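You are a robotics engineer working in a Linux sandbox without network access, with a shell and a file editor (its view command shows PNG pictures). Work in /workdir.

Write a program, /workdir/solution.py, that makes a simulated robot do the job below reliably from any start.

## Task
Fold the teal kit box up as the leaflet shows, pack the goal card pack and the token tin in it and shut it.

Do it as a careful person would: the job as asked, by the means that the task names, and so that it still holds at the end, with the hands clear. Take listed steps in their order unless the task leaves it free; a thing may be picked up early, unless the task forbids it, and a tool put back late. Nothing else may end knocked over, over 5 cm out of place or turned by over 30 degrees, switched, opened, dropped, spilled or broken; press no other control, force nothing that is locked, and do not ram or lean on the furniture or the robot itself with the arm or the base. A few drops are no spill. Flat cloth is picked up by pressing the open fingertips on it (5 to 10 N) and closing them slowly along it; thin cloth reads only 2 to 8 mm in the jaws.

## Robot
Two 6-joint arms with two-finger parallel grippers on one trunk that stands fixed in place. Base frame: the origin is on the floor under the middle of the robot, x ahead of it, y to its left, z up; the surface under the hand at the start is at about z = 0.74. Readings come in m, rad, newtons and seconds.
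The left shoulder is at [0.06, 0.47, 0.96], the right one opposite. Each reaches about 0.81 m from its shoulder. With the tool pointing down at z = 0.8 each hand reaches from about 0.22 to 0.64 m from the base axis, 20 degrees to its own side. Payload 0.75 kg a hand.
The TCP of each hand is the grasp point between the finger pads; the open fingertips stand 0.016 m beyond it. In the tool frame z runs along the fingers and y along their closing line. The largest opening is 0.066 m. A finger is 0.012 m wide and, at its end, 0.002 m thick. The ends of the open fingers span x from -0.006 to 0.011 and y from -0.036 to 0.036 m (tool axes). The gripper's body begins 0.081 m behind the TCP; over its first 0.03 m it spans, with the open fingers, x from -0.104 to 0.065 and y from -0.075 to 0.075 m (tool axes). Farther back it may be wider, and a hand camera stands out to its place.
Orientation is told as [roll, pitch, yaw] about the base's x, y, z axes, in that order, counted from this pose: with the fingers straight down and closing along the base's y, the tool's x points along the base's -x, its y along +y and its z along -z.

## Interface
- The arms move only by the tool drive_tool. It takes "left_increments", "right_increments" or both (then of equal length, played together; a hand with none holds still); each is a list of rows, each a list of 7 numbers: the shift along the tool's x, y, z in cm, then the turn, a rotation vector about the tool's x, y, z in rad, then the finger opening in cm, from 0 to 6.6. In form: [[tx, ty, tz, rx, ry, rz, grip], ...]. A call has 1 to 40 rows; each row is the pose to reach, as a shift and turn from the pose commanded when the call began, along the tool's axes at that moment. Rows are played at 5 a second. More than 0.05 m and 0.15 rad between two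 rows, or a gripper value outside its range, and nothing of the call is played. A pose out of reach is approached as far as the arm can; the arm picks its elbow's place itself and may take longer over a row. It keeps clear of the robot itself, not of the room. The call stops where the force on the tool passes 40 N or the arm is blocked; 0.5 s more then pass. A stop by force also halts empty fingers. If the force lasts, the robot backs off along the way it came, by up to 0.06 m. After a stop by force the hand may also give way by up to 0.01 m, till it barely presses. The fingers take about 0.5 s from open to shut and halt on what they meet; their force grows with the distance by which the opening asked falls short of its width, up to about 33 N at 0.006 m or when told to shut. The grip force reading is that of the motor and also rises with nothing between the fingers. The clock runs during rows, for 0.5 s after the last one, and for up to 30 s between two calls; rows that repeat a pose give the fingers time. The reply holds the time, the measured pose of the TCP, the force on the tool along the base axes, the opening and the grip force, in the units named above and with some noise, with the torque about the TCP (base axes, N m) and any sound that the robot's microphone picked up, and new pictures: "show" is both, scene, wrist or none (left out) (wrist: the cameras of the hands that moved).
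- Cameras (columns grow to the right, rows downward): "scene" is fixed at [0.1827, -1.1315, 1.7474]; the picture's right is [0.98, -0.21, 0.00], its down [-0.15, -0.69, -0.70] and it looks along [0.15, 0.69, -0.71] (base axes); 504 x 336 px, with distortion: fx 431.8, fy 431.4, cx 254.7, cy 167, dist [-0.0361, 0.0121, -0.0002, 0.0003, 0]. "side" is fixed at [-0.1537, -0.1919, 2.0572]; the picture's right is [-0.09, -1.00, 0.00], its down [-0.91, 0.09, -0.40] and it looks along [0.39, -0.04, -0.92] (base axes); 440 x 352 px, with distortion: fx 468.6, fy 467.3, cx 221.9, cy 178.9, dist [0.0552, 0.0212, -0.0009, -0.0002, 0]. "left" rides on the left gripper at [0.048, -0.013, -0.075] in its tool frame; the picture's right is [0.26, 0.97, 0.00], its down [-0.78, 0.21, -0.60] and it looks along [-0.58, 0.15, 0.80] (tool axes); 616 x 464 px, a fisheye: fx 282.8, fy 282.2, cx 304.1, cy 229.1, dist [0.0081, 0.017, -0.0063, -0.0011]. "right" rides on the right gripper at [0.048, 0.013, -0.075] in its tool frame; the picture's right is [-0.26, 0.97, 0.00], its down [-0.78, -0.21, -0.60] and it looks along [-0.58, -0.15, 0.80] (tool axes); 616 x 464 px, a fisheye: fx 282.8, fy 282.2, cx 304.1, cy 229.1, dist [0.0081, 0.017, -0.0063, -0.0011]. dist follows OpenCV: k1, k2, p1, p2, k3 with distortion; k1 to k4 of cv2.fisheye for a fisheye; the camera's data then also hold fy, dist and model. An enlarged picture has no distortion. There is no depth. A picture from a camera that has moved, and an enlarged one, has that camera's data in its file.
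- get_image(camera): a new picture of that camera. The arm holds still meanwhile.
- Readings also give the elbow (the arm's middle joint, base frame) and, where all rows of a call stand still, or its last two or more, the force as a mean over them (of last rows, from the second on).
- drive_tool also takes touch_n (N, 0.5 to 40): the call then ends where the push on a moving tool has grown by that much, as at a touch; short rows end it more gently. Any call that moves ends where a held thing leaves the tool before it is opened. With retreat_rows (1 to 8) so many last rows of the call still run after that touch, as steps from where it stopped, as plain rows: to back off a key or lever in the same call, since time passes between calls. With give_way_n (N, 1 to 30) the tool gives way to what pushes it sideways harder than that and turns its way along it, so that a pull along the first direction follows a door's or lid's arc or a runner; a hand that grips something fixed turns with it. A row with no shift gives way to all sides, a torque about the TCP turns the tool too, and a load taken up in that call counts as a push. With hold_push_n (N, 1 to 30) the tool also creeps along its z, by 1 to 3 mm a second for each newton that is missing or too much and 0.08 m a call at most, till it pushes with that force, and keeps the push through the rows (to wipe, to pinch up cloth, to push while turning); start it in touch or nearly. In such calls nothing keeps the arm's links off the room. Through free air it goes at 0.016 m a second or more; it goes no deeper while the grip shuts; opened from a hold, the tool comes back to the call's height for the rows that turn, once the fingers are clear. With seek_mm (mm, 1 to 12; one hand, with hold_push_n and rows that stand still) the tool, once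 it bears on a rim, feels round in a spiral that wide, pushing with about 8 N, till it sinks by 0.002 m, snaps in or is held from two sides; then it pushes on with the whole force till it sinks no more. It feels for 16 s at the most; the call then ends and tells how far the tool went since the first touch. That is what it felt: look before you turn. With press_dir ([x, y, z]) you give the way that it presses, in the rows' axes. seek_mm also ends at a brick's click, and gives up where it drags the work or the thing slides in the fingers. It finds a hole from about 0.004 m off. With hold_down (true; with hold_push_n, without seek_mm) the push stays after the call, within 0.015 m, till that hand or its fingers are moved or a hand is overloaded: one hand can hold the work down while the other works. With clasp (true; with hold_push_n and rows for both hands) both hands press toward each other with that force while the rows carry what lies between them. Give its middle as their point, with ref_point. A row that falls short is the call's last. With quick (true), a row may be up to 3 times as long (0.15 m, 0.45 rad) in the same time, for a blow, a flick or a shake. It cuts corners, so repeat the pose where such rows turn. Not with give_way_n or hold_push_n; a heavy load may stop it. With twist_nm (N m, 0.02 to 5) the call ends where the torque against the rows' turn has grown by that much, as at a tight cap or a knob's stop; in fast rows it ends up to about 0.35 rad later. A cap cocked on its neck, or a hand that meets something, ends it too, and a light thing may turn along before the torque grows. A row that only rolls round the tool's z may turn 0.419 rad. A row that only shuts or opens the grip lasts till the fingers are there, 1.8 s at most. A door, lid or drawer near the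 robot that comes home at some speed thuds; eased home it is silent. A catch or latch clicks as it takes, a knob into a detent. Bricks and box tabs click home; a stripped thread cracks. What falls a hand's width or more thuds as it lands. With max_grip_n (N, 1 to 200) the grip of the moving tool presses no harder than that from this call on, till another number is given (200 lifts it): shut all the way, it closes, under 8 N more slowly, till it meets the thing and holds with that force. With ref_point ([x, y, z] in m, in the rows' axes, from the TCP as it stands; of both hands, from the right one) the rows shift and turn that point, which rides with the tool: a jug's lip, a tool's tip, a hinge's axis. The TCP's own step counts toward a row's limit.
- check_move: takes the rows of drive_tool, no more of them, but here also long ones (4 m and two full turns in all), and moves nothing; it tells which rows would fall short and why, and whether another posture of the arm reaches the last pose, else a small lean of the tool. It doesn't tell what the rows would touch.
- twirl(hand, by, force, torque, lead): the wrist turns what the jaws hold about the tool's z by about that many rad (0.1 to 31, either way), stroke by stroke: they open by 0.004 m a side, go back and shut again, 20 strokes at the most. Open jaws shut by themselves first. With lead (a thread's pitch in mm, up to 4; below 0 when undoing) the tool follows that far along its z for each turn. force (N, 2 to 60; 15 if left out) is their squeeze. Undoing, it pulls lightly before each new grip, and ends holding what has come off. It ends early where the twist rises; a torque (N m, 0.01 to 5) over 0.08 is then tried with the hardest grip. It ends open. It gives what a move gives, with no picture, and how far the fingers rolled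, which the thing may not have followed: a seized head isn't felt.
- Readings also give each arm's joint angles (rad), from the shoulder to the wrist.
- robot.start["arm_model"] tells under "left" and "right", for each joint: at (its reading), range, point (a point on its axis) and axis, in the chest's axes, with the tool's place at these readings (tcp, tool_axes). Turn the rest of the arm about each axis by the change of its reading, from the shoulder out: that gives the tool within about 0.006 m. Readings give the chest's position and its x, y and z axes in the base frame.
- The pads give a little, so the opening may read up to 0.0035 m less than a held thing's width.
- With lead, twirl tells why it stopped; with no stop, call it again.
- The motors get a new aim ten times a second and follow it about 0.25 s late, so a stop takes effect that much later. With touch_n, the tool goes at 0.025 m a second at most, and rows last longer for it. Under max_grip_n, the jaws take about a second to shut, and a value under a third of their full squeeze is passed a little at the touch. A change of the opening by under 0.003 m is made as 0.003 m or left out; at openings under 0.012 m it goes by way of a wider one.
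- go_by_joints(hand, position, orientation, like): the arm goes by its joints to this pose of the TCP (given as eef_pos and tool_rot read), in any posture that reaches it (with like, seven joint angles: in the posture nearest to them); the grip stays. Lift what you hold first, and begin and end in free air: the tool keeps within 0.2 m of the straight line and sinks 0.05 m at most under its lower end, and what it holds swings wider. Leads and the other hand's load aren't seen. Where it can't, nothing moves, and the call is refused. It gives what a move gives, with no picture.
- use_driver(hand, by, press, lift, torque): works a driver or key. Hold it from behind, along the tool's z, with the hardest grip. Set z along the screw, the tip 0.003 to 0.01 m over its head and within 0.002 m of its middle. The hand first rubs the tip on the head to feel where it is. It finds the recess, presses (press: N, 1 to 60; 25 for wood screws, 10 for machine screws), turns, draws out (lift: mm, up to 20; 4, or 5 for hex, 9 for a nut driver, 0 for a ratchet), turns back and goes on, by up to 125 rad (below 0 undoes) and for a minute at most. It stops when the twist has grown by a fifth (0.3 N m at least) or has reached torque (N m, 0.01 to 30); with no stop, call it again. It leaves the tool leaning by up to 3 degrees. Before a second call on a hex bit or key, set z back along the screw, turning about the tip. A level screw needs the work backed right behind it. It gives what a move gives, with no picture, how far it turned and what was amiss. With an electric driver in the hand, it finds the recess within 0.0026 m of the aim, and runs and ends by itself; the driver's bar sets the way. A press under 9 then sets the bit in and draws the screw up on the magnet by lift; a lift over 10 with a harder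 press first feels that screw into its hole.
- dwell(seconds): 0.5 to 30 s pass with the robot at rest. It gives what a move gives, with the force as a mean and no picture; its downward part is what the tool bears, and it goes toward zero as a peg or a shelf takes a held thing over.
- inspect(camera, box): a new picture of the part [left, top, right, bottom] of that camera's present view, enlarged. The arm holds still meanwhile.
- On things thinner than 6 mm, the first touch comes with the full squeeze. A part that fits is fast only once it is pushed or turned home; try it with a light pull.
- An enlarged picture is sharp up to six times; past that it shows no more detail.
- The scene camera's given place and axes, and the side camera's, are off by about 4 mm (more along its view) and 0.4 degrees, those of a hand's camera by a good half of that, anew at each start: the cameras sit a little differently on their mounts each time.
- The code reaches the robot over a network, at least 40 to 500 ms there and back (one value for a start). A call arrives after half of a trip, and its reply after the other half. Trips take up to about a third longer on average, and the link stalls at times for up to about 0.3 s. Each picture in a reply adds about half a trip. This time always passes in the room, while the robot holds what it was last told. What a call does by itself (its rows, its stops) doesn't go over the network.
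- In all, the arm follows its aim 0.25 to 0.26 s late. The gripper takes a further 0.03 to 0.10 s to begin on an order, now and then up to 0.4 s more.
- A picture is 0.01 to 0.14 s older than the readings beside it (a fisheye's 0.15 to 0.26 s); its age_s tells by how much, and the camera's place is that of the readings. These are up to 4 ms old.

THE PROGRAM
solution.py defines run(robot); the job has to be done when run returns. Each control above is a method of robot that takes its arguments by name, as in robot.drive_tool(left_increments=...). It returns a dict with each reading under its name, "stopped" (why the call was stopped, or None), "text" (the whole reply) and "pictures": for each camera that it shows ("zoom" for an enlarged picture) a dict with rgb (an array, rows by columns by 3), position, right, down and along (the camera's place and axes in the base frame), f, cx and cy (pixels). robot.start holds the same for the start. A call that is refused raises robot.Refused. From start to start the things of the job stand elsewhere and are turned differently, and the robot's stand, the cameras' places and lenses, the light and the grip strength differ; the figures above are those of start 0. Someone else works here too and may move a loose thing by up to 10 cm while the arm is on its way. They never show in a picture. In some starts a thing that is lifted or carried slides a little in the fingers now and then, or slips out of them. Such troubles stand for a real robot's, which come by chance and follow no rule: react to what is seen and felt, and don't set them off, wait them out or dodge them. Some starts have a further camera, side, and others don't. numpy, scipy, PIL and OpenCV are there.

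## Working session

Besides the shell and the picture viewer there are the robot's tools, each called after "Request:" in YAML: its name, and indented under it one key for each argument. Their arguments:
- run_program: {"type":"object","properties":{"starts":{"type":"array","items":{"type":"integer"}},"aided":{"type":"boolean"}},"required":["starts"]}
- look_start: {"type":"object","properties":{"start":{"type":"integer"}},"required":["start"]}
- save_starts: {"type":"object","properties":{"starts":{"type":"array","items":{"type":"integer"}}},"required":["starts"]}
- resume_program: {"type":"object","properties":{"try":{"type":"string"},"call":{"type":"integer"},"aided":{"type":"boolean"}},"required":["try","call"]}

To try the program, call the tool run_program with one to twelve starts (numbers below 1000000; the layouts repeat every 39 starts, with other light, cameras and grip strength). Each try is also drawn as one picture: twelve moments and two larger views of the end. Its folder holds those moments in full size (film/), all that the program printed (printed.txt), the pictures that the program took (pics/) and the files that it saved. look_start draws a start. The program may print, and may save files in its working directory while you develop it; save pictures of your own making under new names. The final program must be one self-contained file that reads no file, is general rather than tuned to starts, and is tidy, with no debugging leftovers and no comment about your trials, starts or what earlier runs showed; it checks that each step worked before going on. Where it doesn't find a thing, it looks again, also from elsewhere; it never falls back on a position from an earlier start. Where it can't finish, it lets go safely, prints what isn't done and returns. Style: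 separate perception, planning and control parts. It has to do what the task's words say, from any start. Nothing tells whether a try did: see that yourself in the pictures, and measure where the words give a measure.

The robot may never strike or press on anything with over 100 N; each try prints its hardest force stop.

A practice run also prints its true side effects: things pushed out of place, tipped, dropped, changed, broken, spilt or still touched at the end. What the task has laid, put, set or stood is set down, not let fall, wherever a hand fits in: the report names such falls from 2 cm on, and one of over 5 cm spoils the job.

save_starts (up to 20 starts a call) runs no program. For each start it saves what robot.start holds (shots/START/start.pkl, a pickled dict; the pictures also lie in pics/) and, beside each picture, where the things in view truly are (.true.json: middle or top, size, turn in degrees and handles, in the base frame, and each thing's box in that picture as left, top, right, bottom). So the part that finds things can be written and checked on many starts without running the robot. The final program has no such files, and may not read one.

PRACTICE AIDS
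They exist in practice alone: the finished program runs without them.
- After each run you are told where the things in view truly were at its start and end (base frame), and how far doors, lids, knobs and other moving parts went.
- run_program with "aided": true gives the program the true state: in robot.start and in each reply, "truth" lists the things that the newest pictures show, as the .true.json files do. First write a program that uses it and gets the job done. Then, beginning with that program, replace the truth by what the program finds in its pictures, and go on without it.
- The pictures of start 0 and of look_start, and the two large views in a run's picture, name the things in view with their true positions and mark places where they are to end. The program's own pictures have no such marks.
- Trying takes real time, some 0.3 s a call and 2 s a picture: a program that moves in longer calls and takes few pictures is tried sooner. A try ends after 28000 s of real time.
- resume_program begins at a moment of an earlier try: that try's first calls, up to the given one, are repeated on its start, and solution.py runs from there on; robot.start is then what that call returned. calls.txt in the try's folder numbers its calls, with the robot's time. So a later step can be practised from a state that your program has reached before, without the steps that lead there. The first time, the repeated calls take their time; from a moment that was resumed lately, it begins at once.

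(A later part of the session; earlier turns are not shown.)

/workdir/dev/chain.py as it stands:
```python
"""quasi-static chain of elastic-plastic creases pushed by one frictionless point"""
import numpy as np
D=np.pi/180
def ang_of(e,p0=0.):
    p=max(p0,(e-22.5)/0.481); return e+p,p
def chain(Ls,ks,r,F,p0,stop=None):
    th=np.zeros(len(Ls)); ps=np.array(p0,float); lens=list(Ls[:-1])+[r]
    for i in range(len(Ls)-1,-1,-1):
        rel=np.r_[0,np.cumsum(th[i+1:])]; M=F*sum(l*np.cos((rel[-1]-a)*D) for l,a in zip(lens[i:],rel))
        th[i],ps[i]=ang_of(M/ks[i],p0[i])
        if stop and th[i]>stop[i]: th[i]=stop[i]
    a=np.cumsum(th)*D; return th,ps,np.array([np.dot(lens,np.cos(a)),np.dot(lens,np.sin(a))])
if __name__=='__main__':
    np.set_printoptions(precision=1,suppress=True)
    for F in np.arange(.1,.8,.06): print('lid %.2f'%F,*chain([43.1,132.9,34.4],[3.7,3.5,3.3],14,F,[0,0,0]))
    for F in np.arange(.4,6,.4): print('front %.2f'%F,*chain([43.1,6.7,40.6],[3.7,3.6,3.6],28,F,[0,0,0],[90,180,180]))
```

```bash
cd /workdir && cat dev/steps.py
```

```text
from arm2 import *
H=(9,0,16); UP=(3,0,16)
def rel(b,c,yaw):
    return b.Rb.T@(np.array([*c,0.74])-b.c)*1000,b.Rb.T@Rz(yaw*D)
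import chain
def drag(b,c,yaw,F=8,pl=(0,35),pr=(0,-110)):
    b.pic('scene'); b.setbox(); P={L:np.array([*pl,2.]),Rt:np.array([*pr,2.])}; A={L:att(-90,25),Rt:att(90,30)}
    b.move(**{h:[W(P[h]+[0,0,80],A[h],H,0,w=0.12),W(P[h]+[0,0,7],v=12),W(P[h],v=3),W(F=(0,0,-F))] for h in P})
    t,Q=rel(b,c,yaw); d=logr(Q); ways={h:[] for h in P}; n=int(max(np.linalg.norm(t+Q@P[h]-P[h]) for h in P)/8)+1
    for h in P:
        e=t+Q@P[h]-P[h]; f=e/(np.linalg.norm(e)+1e-9)*F*0.3
        ways[h]=[W(t*i/n+rv(d*i/n)@P[h],rv(d*i/n)@A[h],F=f+[0,0,-F]) for i in range(1,n+1)]
    b.move(**ways); b.move(**{h:[W(F=(0,0,0)),W(t+Q@P[h]+[0,0,80],v=15)] for h in P})
    if DRY: b.T['teal kit box'].update(centre=[*c,.741],yaw=yaw); b.r.start['truth'][0].update(b.T['teal kit box'])
    b.setbox(); print('box now',b.c*1000,b.T['teal kit box']['yaw'])
def el(th): return th if th<22.5 else 22.5+0.325*(th-22.5)
def precrease(b,top=72):
    S=lambda t: b.st(t,(L,Rt),'back wall','lid','lid flap'); b.setbox(); P=(3,33,16); u=30; hold=np.array([-55,98,2.])
    arc=lambda t:(u,114.7+147*np.cos(t*D),147*np.sin(t*D)-3)
    b.move(left=[W((u,200,110),att(0,0,-20),P,66,w=0.12),W((u,305,60),att(0,0,-55),w=0.1),W((u,300,-14),v=8),W((u,262,-14),v=8)],
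           right=[W(hold+[0,-60,80],att(90,42),H,0,w=0.12),W(hold+[0,0,30]),W(hold+[0,0,8],v=12),W(hold,v=3),W(F=(0,0,-14))]); S('under')
    b.go(L,*[W(arc(t),v=10) for t in np.linspace(0,top,13)]); S('top'); b.pic('scene'); S('top')
    b.go(L,*[W(arc(t),v=14) for t in np.linspace(top,25,7)],W((u,305,70),v=12),W((u,305,150),att(0,0,-20))); S('free')
    b.angles={'lid':33}
    b.go(Rt,W(F=(0,0,0)),W(hold+[0,0,30],v=12),W((0,-60,100),att(0,0,30),g=66,w=0.12)); b.pic('scene'); S('done')
def rock(b,u=0):
    arc=lambda t:(u,114.7+40*np.cos(t*D),2+40*np.sin(t*D))
    return [W((u,140,110),att(-90,5),UP,0,w=0.12),W(arc(50),v=15),*[W(arc(t),v=5) for t in(35,20,7)],W(F=(0,0,-2))],[W(F=(0,0,0)),*[W(arc(t),v=5) for t in(25,45)],W((u,140,70),v=15)]
OTHER={L:Rt,Rt:L}; PRESS=15
def swing(b,h,P,e0,e1,r,rho,k,angles,S,back,zmin=0):
    """push a panel round its hinge P; e0/e1: its direction at 0/90 degrees"""
    P,e0,e1=(np.array(x,float) for x in(P,e0,e1)); res=np.zeros(3)
    def ax(t): e=e0*np.cos(t*D)+e1*np.sin(t*D); n=e1*np.cos(t*D)-e0*np.sin(t*D); return np.array([e,n,np.cross(e0,e1)])
    at=lambda t: np.maximum(P+np.array([r,-rho-1.35,0])@ax(t),[-1e3,-1e3,zmin])
    F=lambda t: (res+[0,k*el(t)/r,0])@ax(t)
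    hold=lambda f: W(F=(-.5*f[0],-.5*f[1],-PRESS))
    for t in angles:
        b.move(**{h:[W(at(t),F=F(t),v=3)],OTHER[h]:[hold(F(t))]}); S('%d'%t+' res %s'%res)
        if not DRY and b.tip(OTHER[h])[2]>9: print('holder lifted'); raise SystemExit
        res+=0.7*ax(t)@b.missing(h); res*=min(1,6/(np.linalg.norm(res)+1e-9))
    ts=np.linspace(t,back,4)[1:]; fs=[F(x)*f for x,f in zip(ts,(.55,.25,0))]
    return {h:[W(at(x),F=f,v=4) for x,f in zip(ts,fs)],OTHER[h]:[hold(f) for f in fs]}
def side(b,s,top=158,r=32):
    name='right side' if s>0 else 'left side'; S=lambda t: b.st(t,(L,Rt),name,name[:-4]+'front ear'); b.setbox()
    P=(3,-35,4); A=att(s*27,0,57); hold=np.array([-s*30,10,2.]); V=-58; u0=s*122; Z=8
    down,up=rock(b)
    b.move(left=down,right=[W((s*143,V-36,110),A,P,66,w=0.12)]); S('rocked'); b.angles.update(rock=11,lid=18)
    b.go(Rt,W((s*143,V-36,30),v=15),W((s*142,V-34,Z+3),v=8),W((u0,V,Z),v=8)); b.pic('right'); S('in'); b.angles.update(rock=0,lid=23)
    b.go(L,*up,W(hold+[0,0,60],att(-90,20),(9,0,16),66),W(hold+[0,0,28],v=12),W(hold,v=4),W(F=(0,0,-PRESS))); S('held')
    back=swing(b,Rt,(s*84,V,1.35),(s,0,0),(0,0,1),r,8,3.6,(30,45,60,75,90,105,120,135,148,top,top),S,80,Z)
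    b.pic('right'); S('top'); b.move(**back); b.angles[name]=90
    b.move(left=[W(F=(0,0,0)),W(hold+[0,0,80],v=12)],right=[W((s*125,V,40),v=6),W((s*125,V,100))]); b.pic('right'); S('done')
def lean(head,by,az): return rv(np.array([-np.sin(az*D),np.cos(az*D),0])*by*D)@att(head)
HOLD={(1,-1):((-40,55),lean(0,20,90)),(-1,-1):((-30,95),lean(-45,22,80)),(1,1):((0,-130),lean(0,28,-90)),(-1,1):((0,-130),lean(0,28,-90))}
def ear(b,s,f,top=145,r=30,z=30,sa=84):
    """f=-1 front, +1 back"""
    h=Rt if f<0 else L; o=OTHER[h]; head=-90*s*f
    name=('right' if s>0 else 'left')+(' front ear' if f<0 else ' back ear'); S=lambda t: b.st(t,(L,Rt),name,name.split()[0]+' side'); b.setbox()
    a=np.array([s*np.cos(sa*D),0,np.sin(sa*D)]); H=np.array([s*84,f*68.2,1.35])+a*z
    at=lambda t: H+rv(a*s*f*t*D)@[0,f*r,0]; way=lambda t,**k: W(at(t),att(head+s*f*t),v=6,w=0.12,**k)
    hold=np.array([*HOLD[s,f][0],2.]); mid=b.aim(h)*0+at(0)+[0,0,60]
    b.go(o,W(hold+[0,0,80],HOLD[s,f][1],(3,0,16),0,w=0.13),W(hold+[0,0,10],v=15),W(hold,v=4),W(F=(0,0,-PRESS)))
    b.go(h,W(mid,att(0),(3,0,10),30,w=0.13),W(mid,att(head),w=0.13),W(at(0)+[0,0,20]),W(at(0),v=8),W()); b.pic(h); S('held')
    b.go(h,W(g=0,n=4)); S('pinch %.1f'%(b.last[h+'_width']*1000))
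    for ts in((15,30,45),(60,75,90),(105,120,135,top)): b.go(h,*map(way,ts)); S('%d %.1f'%(ts[-1],b.last[h+'_width']*1000))
    b.pic(h); S('top'); b.angles[name]=76
    b.go(h,*map(way,(125,105,82)),W(g=20,n=3),W(at(82)+[0,0,70],v=12)); b.pic(h); S('free')
    b.go(o,W(F=(0,0,0)),W(hold+[0,0,80],v=12)); S('done')
def ears(b):
    for f in(-1,1):
        for s in(1,-1): ear(b,s,f); b.mark('ear%d%d'%(s,f))
        if f<0: b.go(Rt,W((0,-150,100),att(0),w=0.13))
FH=np.array([35,30,2.]); FA=lean(-80,26,80)
FN=('front wall','wall top','inner wall','right front ear','left front ear','right side')
def follow(b,h,steps,S,lim=6):
    """steps: (tag, W) with model forces; trims the load between them"""
    res=np.zeros(3)
    for tag,w in steps:
        w.F=np.array(w.F,float)+res
        b.move(**{h:[w],OTHER[h]:[W(F=(-.5*w.F[0],-.5*w.F[1],-PRESS))]}); S('%s w%.0f res %s'%(tag,b.last[h+'_width']*1000,res))
        res+=0.6*b.missing(h); res*=min(1,lim/(np.linalg.norm(res)+1e-9))
def fchain(th0,th1,th2,r):
    d=lambda a: np.array([0,-np.cos(a*D),np.sin(a*D)]); psi=th0+th1+th2
    return np.array([0,-71.6,1.35])+43.1*d(th0)+6.7*d(th0+th1)+r*d(psi), np.array([0,np.sin(psi*D),np.cos(psi*D)])
MY=120
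def front1(b):
    S=lambda t: b.st(t,(L,Rt),*FN); b.setbox(); P=(3,-33,16); A=att(0,0,57); down,up=rock(b)
    b.move(left=down,right=[W((0,-170,110),att(0,0,20),P,66,w=0.13),W((0,-205,70),A,w=0.13)]); S('rocked'); b.angles.update(rock=13,lid=18)
    b.go(Rt,W((0,-200,38),v=12),W((0,-141,28),v=10)); b.pic('right'); S('in'); b.angles.update(rock=0,lid=23)
    b.go(L,*up,W((0,170,130))); S('rest')
    b.go(Rt,*[W((0,-141,28),A,(3,-w/2,16),w) for w in(55,44,33,22,12)],W((0,-141,28),A,(3,-1,16),0,n=4)); S('pinch %.1f'%(b.last['right_width']*1000))
    def way(a,c,d,f=1): return W(fchain(a,c,d,19.6)[0],att(0,0,90-a-c-d),(3,0,16),F=(0,0,-f*MY/43),v=4,w=0.1)
    for k in((8,28,16),(3,50,20),(2,75,22),(2,95,22)): b.go(Rt,way(*k)); S(str(k))
    b.pic('right'); S('top')
    b.go(Rt,way(2,75,12,.5),way(2,52,4,0),W(g=30,n=3)); S('open')
    b.go(Rt,W(b.aim(Rt)+[0,-25,40],v=10)); b.pic('right'); S('free')
def front2(b,r=29,r2=30):
    S=lambda t: b.st(t,(L,Rt),*FN); b.setbox(); P=(3,-33,16); A=att(0,0,57); down,up=rock(b)
    b.move(left=down,right=[W((0,-175,110),A,P,66,w=0.13),W((0,-175,70))]); S('rocked'); b.angles.update(rock=13,lid=18)
    b.go(Rt,W((0,-98,18),v=10)); b.pic('right'); S('in'); b.angles.update(rock=0,lid=23)
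    b.go(L,*up,W(FH+[0,0,80],FA,(3,0,16),0,w=0.13),W(FH+[0,0,28],v=12),W(FH,v=4),W(F=(0,0,-PRESS))); S('held')
    hinge=np.array([0,-71.6,1.35])
    def wall(t): e=np.array([0,-np.cos(t*D),np.sin(t*D)]); n=np.array([0,np.sin(t*D),np.cos(t*D)]); return hinge+r2*e-2*n,n
    follow(b,Rt,[('up %d'%t,W(wall(t)[0],F=wall(t)[1]*3.4*el(t)/r2,v=4)) for t in(45,60,75,88)],S,3); b.pic('right')
    def way(th1,th2,z2):
        c,n=fchain(90,th1,th2,r); c=c-1.35*n; f2=np.array([0,-73,z2]); d=c-f2; tau=np.arctan2(d[2],d[1])/D
        F=min(MY,3.6*max(0,th2-54))/r*n; arm=c-hinge; F=F+[0,max(0,MY+20-(F[1]*arm[2]-F[2]*arm[1]))/z2,0]
        return W((c+f2)/2,att(0,0,tau),(3,0,16),np.linalg.norm(d),F=F,v=4,w=0.1)
    w=way(0,50,30); w.g=58; w.at=w.at+w.R[:,1]*(58-44)/2
    steps=[('over',w)]+[(str(k),way(*k)) for k in((0,60,30),(3,75,30))]
    follow(b,Rt,steps,S,3); b.pic('right')
def front3(b):
    S=lambda t: b.st(t+' w%.1f f%.1f'%(b.last['right_width']*1000,b.last['right_finger_force']),(L,Rt),*FN,'left side')
    b.angles.update({'front wall':90,'wall top':90,'inner wall':90})
    for v,z,tau,F in((-59,40,32,6),(-59,34,22,8),(-60,28,14,10),(-62,22,8,10),(-65,17,4,10),(-68,13,0,10)):
        b.move(right=[W((0,v,z),att(0,0,tau),g=0,F=(0,1,-F),v=2,w=0.05)],left=[W(F=(0,0,-PRESS))],max_grip_n=4); S(str(z))
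    b.pic('right'); b.mark('f3')
    for n in(10,20): b.go(Rt,W(g=0,n=6),max_grip_n=n); S('squeeze %d'%n)
    b.pic('right')
    b.move(right=[W(F=(0,0,0)),W(g=30,n=4)],left=[W(F=(0,0,-PRESS))],max_grip_n=200); S('open'); b.pic('right')
    b.move(right=[W(b.aim(Rt)+[0,0,80],v=12)],left=[W(F=(0,0,0)),W(FH+[0,0,80],v=12)]); b.pic('right'); S('done')
def front4(b):
    S=lambda t: b.st(t+' w%.1f f%.1f'%(b.last['right_width']*1000,b.last['right_finger_force']),(L,Rt),*FN,'left side')
    for n in(20,25,33,33):
        r=b.go(Rt,W(g=0,n=6),max_grip_n=n); S('squeeze %d'%n)
        b.go(Rt,W(g=r['right_width']*1000+6,n=3)); S('ease')
    b.pic('right')
    b.go(Rt,W(g=0,n=6),max_grip_n=33); S('squeeze'); b.mark('f5')
    b.go(Rt,W(F=(0,0,-22))); S('down')
    b.move(right=[W(F=(0,0,0)),W(g=30,n=4)],left=[W(F=(0,0,-PRESS))],max_grip_n=200); S('open'); b.pic('right')
    b.move(right=[W(b.aim(Rt)+[0,0,80],v=12)],left=[W(F=(0,0,0)),W(FH+[0,0,80],v=12)]); b.pic('right'); S('done')
def front5(b,u=-68):
    S=lambda t: b.st(t+' w%.1f f%.1f'%(b.last['right_width']*1000,b.last['right_finger_force']),(L,Rt),*FN,'left side')
    b.angles.update({'front wall':90,'wall top':90,'inner wall':90})
    A=lean(-90,25,180); P=(3,0,16); b.go(L,W(F=(0,0,0)),W(FH+[0,10,60],v=12),W((0,100,90)),W((u,100,95),A,P,0,w=0.12)); b.go(Rt,W(g=12,n=3)); b.go(Rt,W((-9,-68,6),lean(0,20,0),F=(0,0,0),n=3)); b.go(Rt,W(g=0,n=5),max_grip_n=25); S('leant')
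    b.move(left=[W((u,-68,75)),W((u,-68,54),v=8)]); b.pic('left'); S('above')
    b.go(L,W((u,-68,47),v=2),W(F=(0,0,-6))); S('6')
    b.go(Rt,W(g=0,n=5),max_grip_n=12); S('grip 12')
    b.go(L,W((u,-68,45),F=(0,0,-12))); S('12')
    b.go(Rt,W(g=12,n=4)); S('ease')
    b.go(Rt,W(g=0,n=5),max_grip_n=20); S('grip 20')
    b.go(L,W(F=(0,0,-20))); S('20'); b.pic('left')
    b.go(Rt,W(g=30,n=4),max_grip_n=200); S('open')
    b.go(L,W(F=(0,0,0)),W((u,-68,85),v=10),W((u,40,100))); S('off')
    b.go(Rt,W((-9,-68,90),v=12)); b.pic('right'); S('done')
TRAY={'left side':88,'right side':88,'front wall':90,'wall top':90,'inner wall':90,**{a+' front ear':90 for a in('left','right')},**{a+' back ear':74 for a in('left','right')}}
def carry(b,c,yaw):
    b.setbox(); P=np.array([0,-68,22.]); b.angles.update(rock=0,lid=24)
    b.go(Rt,W(P+[0,0,70],att(0),(3,0,16),40,w=0.13),W(P,v=12),W(g=0,n=5),max_grip_n=20); b.st('pinch %.1f'%(b.last['right_width']*1000),(Rt,))
    t,Q=rel(b,c,yaw)
    b.go(Rt,W(t+Q@P,Q@att(0),v=10,w=0.05),W(),W(g=40,n=4),W(t+Q@P+[0,0,70],v=12),max_grip_n=200)
    if DRY: b.T['teal kit box'].update(centre=[*c,.741],yaw=yaw); b.r.start['truth'][0].update(b.T['teal kit box'])
    b.pic('right'); b.setbox(); print('box now',b.c*1000,b.T['teal kit box']['yaw'])
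LH=np.array([0,172,2.]); LA=att(0,0,20); LN=('lid','back wall','left lid wing','right lid wing','lid flap')
def liddown(b,u):
    arc=lambda t:(u,114.7+52*np.cos(t*D),2+52*np.sin(t*D))
    return [W(arc(40),v=12),*[W(arc(t),v=5) for t in(28,14,0)],W(F=(0,0,-PRESS))]
def lidup(b,u):
    arc=lambda t:(u,114.7+52*np.cos(t*D),2+52*np.sin(t*D))
    return [W(F=(0,0,0)),*[W(arc(t),v=5) for t in(14,28,45)],W((u,150,95),v=12)]
def wing(b,s,top,r=26,V=218,hold=0):
    S=lambda t: b.st(t,(L,Rt),*LN); b.setbox(); P=(3,30,4); A=att(-s*22,0,-57); Z=11; u0=s*109; u=0
    b.angles.update(rock=0,lid=24)
    b.move(left=[W((s*126,V+50,140),A,P,56,w=0.12),W((s*128,V+50,55),v=15),W((s*124,V+30,35),v=10),W((u0,V,Z),v=8)],right=[W((u,150,95),LA,(3,0,16),0,w=0.13)]); S('under')
    b.angles.update(rock=18,lid=18); b.go(Rt,*liddown(b,u)); S('held'); b.pic('left')
    back=swing(b,L,(s*79.6,V,1.35),(s,0,0),(0,0,1),r,8,3.2,[t for t in(30,45,60,75,90,110,130,150,165,180,195) if t<top]+[top,top],S,95,8)
    if hold: b.rec(b.r.dwell(seconds=hold),'w')
    b.pic('left'); S('top'); b.move(**back)
    b.move(left=[W((s*100,V,60),v=6),W((s*100,V+30,130))],right=[W(F=(0,0,-PRESS))]); b.angles[('left' if s<0 else 'right')+' lid wing']=90; S('free')
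    b.go(Rt,*lidup(b,u)); b.pic('left'); S('done')
def flap(b,top,r=26,hold=0):
    S=lambda t: b.st(t,(L,Rt),*LN); b.setbox(); P=(3,34,15); A=att(0,0,-57); Z=10; u=-45; U=35
    b.angles.update(rock=0,lid=24)
    b.move(left=[W((U,320,130),A,P,66,w=0.12),W((U,330,45),v=15),W((U,274,Z),v=8)],right=[W((u,150,95),LA,(3,0,16),0,w=0.13)]); S('under')
    b.angles.update(rock=18,lid=18); b.go(Rt,*liddown(b,u)); S('held'); b.pic('left')
    back=swing(b,L,(U,247.6,1.35),(0,1,0),(0,0,1),r,1,3.2,[t for t in(35,50,70,90,110,130,150,165,180,195) if t<top]+[top,top],S,100,2)
    if hold: b.rec(b.r.dwell(seconds=hold),'w')
    b.pic('left'); S('top'); b.move(**back)
    b.move(left=[W((U,270,45),v=6),W((U,290,130))],right=[W(F=(0,0,-PRESS))]); b.angles['lid flap']=90; S('free')
    b.go(Rt,*lidup(b,u)); b.pic('left'); S('done')
def lchain(a,c,s,off=2.5):
    d=lambda t: np.array([0,np.cos(t*D),np.sin(t*D)]); n=np.array([0,-np.sin((a+c)*D),np.cos((a+c)*D)])
    return np.array([0,71.6,1.35])+43.1*d(a)+s*d(a+c)-off*n,n
BH=np.array([0,10,2.]); BA=att(-90,-42)
def backup(b,s=95):
    S=lambda t: b.st(t,(L,Rt),*LN,'wall top'); b.setbox(); P=(3,34,15); A=att(0,0,-57); b.angles.update(rock=0,lid=22)
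    way=lambda a,c,f=1: W(lchain(a,c,s)[0],F=f*lchain(a,c,s)[1],v=8)
    b.move(left=[W((0,310,130),A,P,66,w=0.12),W((0,310,45),v=15),W((0,250,22),v=10),W((0,205,25),v=8)],right=[W(BH+[0,-30,90],BA,(-3,0,16),0,w=0.13),W(BH+[0,-8,12],v=12),W(BH,v=4),W(F=(0,0,-12))]); S('under')
    for k in(((0,24,0),(10,32),(25,35)),((40,37),(55,38)),((70,39),),((85,40),)): b.go(L,*[way(*x) for x in k]); S(str(k[-1]))
    b.pic('left'); S('top')
    b.go(L,way(70,35,.6),way(55,30,.3),way(40,25,0),W((0,190,110))); b.angles.update({'back wall':42,'lid':24}); b.pic('left'); S('free')
def shut(b,s=95):
    S=lambda t: b.st(t,(L,Rt),*LN,'wall top'); b.setbox()
    way=lambda a,c,f=1.2: W(lchain(a,c,s)[0],F=f*lchain(a,c,s)[1],v=8)
    b.move(left=[way(35,24,0),way(50,28,.5),way(65,34),way(80,40)],right=[W(F=(0,0,-12))]); S('up')
    b.go(Rt,W(F=(0,0,0)),W(BH+[0,-10,15],v=6),W(BH+[0,-100,110],v=15)); S('out')
    for k in((86,45),(88,55),(88,65),(88,75),(89,82),(90,88),(90,92)): b.go(L,way(*k)); S(str(k))
    b.pic('right'); b.go(L,W(F=(0,0,-8))); S('press')
    b.go(L,W(F=(0,0,0)),W(b.aim(L)+[0,0,25],v=4),W(b.aim(L)+[0,60,120])); b.pic('right'); S('free')
    b.rec(b.r.dwell(seconds=10),'w'); b.pic('right'); b.pic('left'); S('later')
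def reear(b,s,top=168,r=34,z=28):
    name=('right' if s>0 else 'left')+' back ear'; S=lambda t: b.st(t,(L,Rt),name,name.split()[0]+' side'); b.setbox()
    H=np.array([s*84,68.2,z]); e=lambda t: np.array([-s*np.sin(t*D),np.cos(t*D),0]); n=lambda t: e(t+90)
    way=lambda t,f=1: W(H+r*e(t)-5*n(t),att(0 if t<100 else s*(t-100)*.6),(3,0,12),0,F=f*n(t)*1.1*el(max(t-50,0))/r,v=6,w=0.12)
    b.go(L,W(H+r*e(55)+[0,0,90],att(0),(3,0,12),0,w=0.13))
    b.go(L,way(55,0)); S('down')
    for ts in((70,85,100),(115,130,145),(155,top,top)): b.go(L,*map(way,ts)); S(str(ts[-1]))
    b.pic(L); S('top')
    b.go(L,way(140,.5),way(110,0),way(80,0),W(H+r*e(80)+[0,0,90])); b.pic(L); S('free')
def backup(b,s=116):
    S=lambda t: b.st(t,(L,Rt),*LN,'left back ear','right back ear'); b.setbox(); P=(-3,0,16); A=att(-90,52); b.angles.update(rock=0,lid=22)
    way=lambda a,c,f=1: W(lchain(a,c,s)[0],F=f*lchain(a,c,s)[1],v=8)
    b.go(L,W((0,200,150)),W((0,310,130),A,P,0,w=0.12),W((0,290,35),v=15),W((0,232,28),v=8)); S('under')
    for k in(((0,24,0),(10,32),(25,38)),((40,42),(55,44)),((70,45),),((85,46),),((94,47),)): b.go(L,*[way(*x) for x in k]); S(str(k[-1]))
    b.pic('left'); S('top')
    b.go(L,way(75,38,.6),way(60,32,.3),way(45,27,0),way(35,22,0)); b.angles.update({'back wall':48,'lid':26}); b.pic('left'); S('free')
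def shut(b,s=105):
    S=lambda t: b.st(t,(L,Rt),*LN,'wall top'); b.setbox()
    way=lambda a,c,f=1.2: W(lchain(a,c,s)[0],att(-90,52-min(30,max(0,a+c-110)*.5)),F=f*lchain(a,c,s)[1],v=8)
    b.go(L,way(40,24,0),way(50,28,.2),way(60,36,.5),way(70,44,.8)); S('up')
    for k in((78,50),(83,58),(85,66),(86,74),(87,82),(88,88),(90,91)): b.go(L,way(*k)); S(str(k))
    b.pic('right'); b.mark('s1'); b.go(L,W(F=(0,-3,-8))); S('press')
    b.go(L,W(F=(0,0,0)),W(b.aim(L)+[0,0,25],v=4),W(b.aim(L)+[0,60,120])); b.pic('right'); S('free')
    b.rec(b.r.dwell(seconds=10),'w'); b.pic('right'); b.pic('left'); S('later')
TH=np.array([0,-69,46.]); TA=att(-90,-40)
def tophold(b):
    b.setbox(); b.go(Rt,W(TH+[0,-10,70],TA,(-3,0,16),66,w=0.13),W(TH+[0,0,10],v=12),W(TH,v=3),W(F=(0,0,-14))); b.pic(Rt); b.st('hold',(Rt,),'wall top')
def bwall(a,r,off=1.35):
    n=np.array([0,-np.sin(a*D),np.cos(a*D)]); return np.array([0,71.6+r*np.cos(a*D),1.35+r*np.sin(a*D)])-off*n,n
def backup(b,s=100,r=36):
    S=lambda t: b.st(t,(L,Rt),'lid','back wall','lid flap'); b.setbox(); P=(-3,0,16); A=att(-90,49); b.angles.update(rock=0,lid=22)
    b.go(L,W((0,200,150)),W((0,310,130),A,P,0,w=0.12),W((0,290,35),v=15),W((0,215,25),v=8)); S('under')
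    b.go(L,*[W(lchain(a,c,s)[0],v=8) for a,c in((0,24),(3,37),(5,50),(7,58))]); S('lid up')
    b.angles.update({'lid':58,'back wall':7})
    b.go(L,W(lchain(7,58,60)[0],v=8),W(lchain(7,58,30)[0],F=(0,-2,0),v=6)); S('30')
    b.go(L,W((0,116,12),F=(0,-3,0),v=4)); S('foot'); b.pic(L)
    way=lambda a,r,f=1: W(bwall(a,r)[0],F=f*bwall(a,r)[1]*3.6*el(a)/r,v=4)
    b.angles.update({'lid':40,'back wall':50})
    follow(b,L,[(str(a),way(a,q)) for a,q in((22,42),(32,40),(45,r),(60,r),(75,r),(88,r),(95,r),(95,r))],S,10)
    b.pic('left'); S('top')
    b.go(L,way(80,r,.6),way(60,r,.2),way(40,r,0),W((0,150,35))); b.angles.update({'back wall':48,'lid':30}); b.pic('left'); S('free')
def shut(b,r=32):
    S=lambda t: b.st(t,(L,Rt),*LN,'wall top'); b.setbox()
    way=lambda a,t,w,f: W(bwall(a,r)[0],att(0,0,-t),(3,w/2,16),w,F=bwall(a,r)[1]*3.8*max(a-48,0)/r+[0,0,-f],v=4)
    b.go(L,W((0,175,60)),W((0,175,60),att(0,0,-52),(3,0,16),0,w=0.12),W((0,125,28),v=12)); S('behind'); b.angles.update({'back wall':90,'lid':30})
    follow(b,L,[(str(k),way(*k)) for k in((55,52,0,0),(70,52,0,0),(84,52,0,0),(86,52,30,0),(86,52,66,0),(86,42,66,1),(86,32,66,2),(86,24,66,2),(88,18,66,2),(90,13,66,3))],S,8)
    b.pic('right'); b.mark('s1'); b.go(L,W(F=b.load[L]+[0,-2,-8])); S('press')
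    b.go(L,W(F=(0,0,0)),W(b.aim(L)+[0,15,20],v=4),W(b.aim(L)+[0,60,120])); b.pic('right'); S('free')
    b.rec(b.r.dwell(seconds=10),'w'); b.pic('right'); b.pic('left'); S('later')
def backup(b,s=100,r=33):
    S=lambda t: b.st(t,(L,Rt),'lid','back wall','lid flap'); b.setbox(); P=(-3,0,16); A=att(-90,49); b.angles.update(rock=0,lid=22)
    b.go(L,W((0,200,150)),W((0,310,130),A,P,0,w=0.12),W((0,290,35),v=15),W((0,215,20),v=8)); S('under')
    b.go(L,*[W(lchain(a,c,s)[0],v=8) for a,c in((0,24),(3,37),(5,50),(7,58))]); S('lid up')
    b.angles.update({'lid':58,'back wall':7})
    b.go(L,W(lchain(7,58,60)[0],v=8),W(lchain(7,58,30)[0],F=(0,-2,0),v=6),W((0,116,10),F=(0,-3,0),v=4)); S('foot')
    way=lambda a,r,f=1: W(bwall(a,r,6-a/18)[0],F=f*bwall(a,r)[1]*3.4*el(a)/r+[0,-1.5*f*(a<40),0],v=4)
    b.angles.update({'lid':40,'back wall':50})
    follow(b,L,[(str(a),way(a,q)) for a,q in((22,38),(34,35),(50,r),(70,r),(90,r),(93,r))],S,5)
    b.go(L,way(80,r,.6),way(60,r,.2),way(40,r,0),W((0,150,35))); b.angles.update({'back wall':48,'lid':30}); b.pic('left'); S('free')
def shut1(b,s=45):
    S=lambda t: b.st(t,(L,Rt),*LN); b.setbox()
    way=lambda a,c: W(lchain(a,c,s,1.35)[0],att(-90,49-max(0,a+c-110)*.4),(-3,0,16),0,F=3.4*max(c-33,0)/s*lchain(a,c,s)[1],v=5)
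    b.angles.update({'back wall':90,'lid':60})
    for k in(((40,30),(48,33),(60,38)),((75,44),),((85,50),),((90,56),),((90,63),)): b.go(L,*[way(*x) for x in k]); S(str(k[-1]))
    b.pic(Rt)
def tuck(b,s=45):
    S=lambda t: b.st(t,(L,Rt),*LN); A=att(-90,-25)
    way=lambda c,f: W(lchain(88,c,s,1.35)[0],F=f,v=2)
    b.move(left=[W(F=(0,0,-3.5))],right=[W(F=(0,0,0))]); b.go(Rt,W((0,-80,56),v=6),W((0,-92,76),A,v=8)); S('ready'); b.pic(Rt)
    for v,z,f in((-76,73,.5),(-66,63,2),(-56,53,3.5)):
        b.move(right=[W((0,v,z),F=(0,f,0),v=3)],left=[W(F=(0,-f*.6,-3.5))]); S('push %d'%v)
    b.pic(Rt)
    b.move(left=[way(72,(0,-2,-6))],right=[W()]); S('72')
    b.move(left=[way(78,(0,-2,-9))],right=[W((0,-59,52),v=2)]); S('78')
    b.move(left=[way(82,(0,-1,-11))],right=[W((0,-64,52),F=(0,1,0),v=2)]); S('82'); b.pic(Rt)
    b.move(left=[W(F=(0,0,-11))],right=[W((0,-75,55),F=(0,0,0),v=4),W((0,-75,85),v=8),W((0,-45,85),v=8)]); S('out'); b.mark('t1')
    b.go(Rt,W((0,-45,46),v=4),W(F=(0,0,-10))); S('press')
    b.go(L,W(F=(0,0,0)),W(b.aim(L)+[0,10,25],v=4),W(b.aim(L)+[0,90,120])); S('left off')
    b.go(Rt,W(F=(0,0,0)),W((0,-45,60),v=2),W((0,-120,100),v=8)); b.pic(Rt); S('free')
    for i in range(3): b.rec(b.r.dwell(seconds=15),'w'); b.go(Rt,W()); S('later')
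    b.pic(L)
def span(c,F,gap=0,v=3):
    """left: lower finger behind the back wall, upper finger on the lid at angle c"""
    k=np.linspace(40,66,261); P=np.array([lchain(90,c,s,2.35)[0] for s in k]); dv=72.95+gap-P[:,1]; dz=np.sqrt(np.maximum(67**2-dv**2,0))
    i=np.argmin(np.abs(P[:,2]-dz-(24+(90-c)*.4))); return W(P[i],att(0,0,-np.arctan2(dz[i],dv[i])/D),(3,-34,16),66,F=F,v=v,w=0.06)
def shut2(b,s=58):
    S=lambda t: b.st(t,(L,Rt),*LN); b.setbox()
    way=lambda a,c,t: W(lchain(a,c,s,2.35)[0],att(0,0,-t),(3,-34,16),66,F=3.4*max(c-33,0)/s*lchain(a,c,s)[1],v=5)
    b.angles.update({'back wall':48,'lid':30}); b.go(L,W((0,175,80)),W((0,160,100),att(0,0,-48),(3,-34,16),66,w=0.12)); b.angles.update({'back wall':90,'lid':60})
    for k in(((35,28,48),(48,33,48),(60,38,46)),((75,44,42),(85,50,38)),((90,56,35),)): b.go(L,*[way(*x) for x in k]); S(str(k[-1]))
    b.go(L,span(62,(0,-1.5,-1.6))); S('span')
def both(b,ways,res,lim=4,gain=.7):
    for h,w in ways.items(): w.F=np.array(w.F,float)+res[h]
    b.move(**{h:[w] for h,w in ways.items()})
    for h in ways: res[h]=res[h]+gain*b.missing(h); res[h]*=min(1,lim/(np.linalg.norm(res[h])+1e-9))
def tuck(b):
    res={L:np.zeros(3),Rt:np.zeros(3)}; S=lambda t: b.st(t+' res %s %s'%(res[L],res[Rt]),(L,Rt),*LN); A=att(-90,-25)
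    b.move(left=[W(F=(0,0,-1.6))],right=[W(F=(0,0,0))]); b.go(Rt,W((0,-84,52),v=6),W((0,-95,70),A,v=8)); S('ready'); b.mark('r')
    for v,z,f in((-76,68,0),(-69,63,1.5),(-62,59,2.8),(-55,56,3.5),(-55,56,3.5)):
        both(b,{Rt:W((0,v,z),F=(0,f,0),v=3),L:span(62,(0,-f,-1.6))},res); S('push %d'%v)
    b.pic(Rt)
    for c,v,z,f,g in((67,-55,51,3.5,3),(72,-56,50,3.5,7),(77,-57,50,4,9),(81,-61,50,3,10)):
        both(b,{Rt:W((0,v,z),F=(0,f,g*.2),v=3),L:span(c,(0,-f,-g))},res); S('lid %d'%c)
    b.pic(Rt)
    b.move(left=[span(86,(0,0,-10))],right=[W((0,-75,53),F=(0,0,0),v=4)]); S('86'); b.go(Rt,W((0,-75,85),v=8),W((0,-45,85),v=8)); S('out'); b.mark('t1')
    b.go(Rt,W((0,-45,46),v=4),W(F=(0,0,-10))); S('press')
    b.go(L,W(F=(0,0,0)),W(b.aim(L)+[0,10,25],v=4),W(b.aim(L)+[0,90,120])); S('left off')
    b.go(Rt,W(F=(0,0,0)),W((0,-45,60),v=2),W((0,-45,100),v=8),W((0,-120,130))); b.pic(Rt); S('free')
    for i in range(3): b.rec(b.r.dwell(seconds=15),'w'); b.go(Rt,W()); S('later')
    b.pic(L)
```

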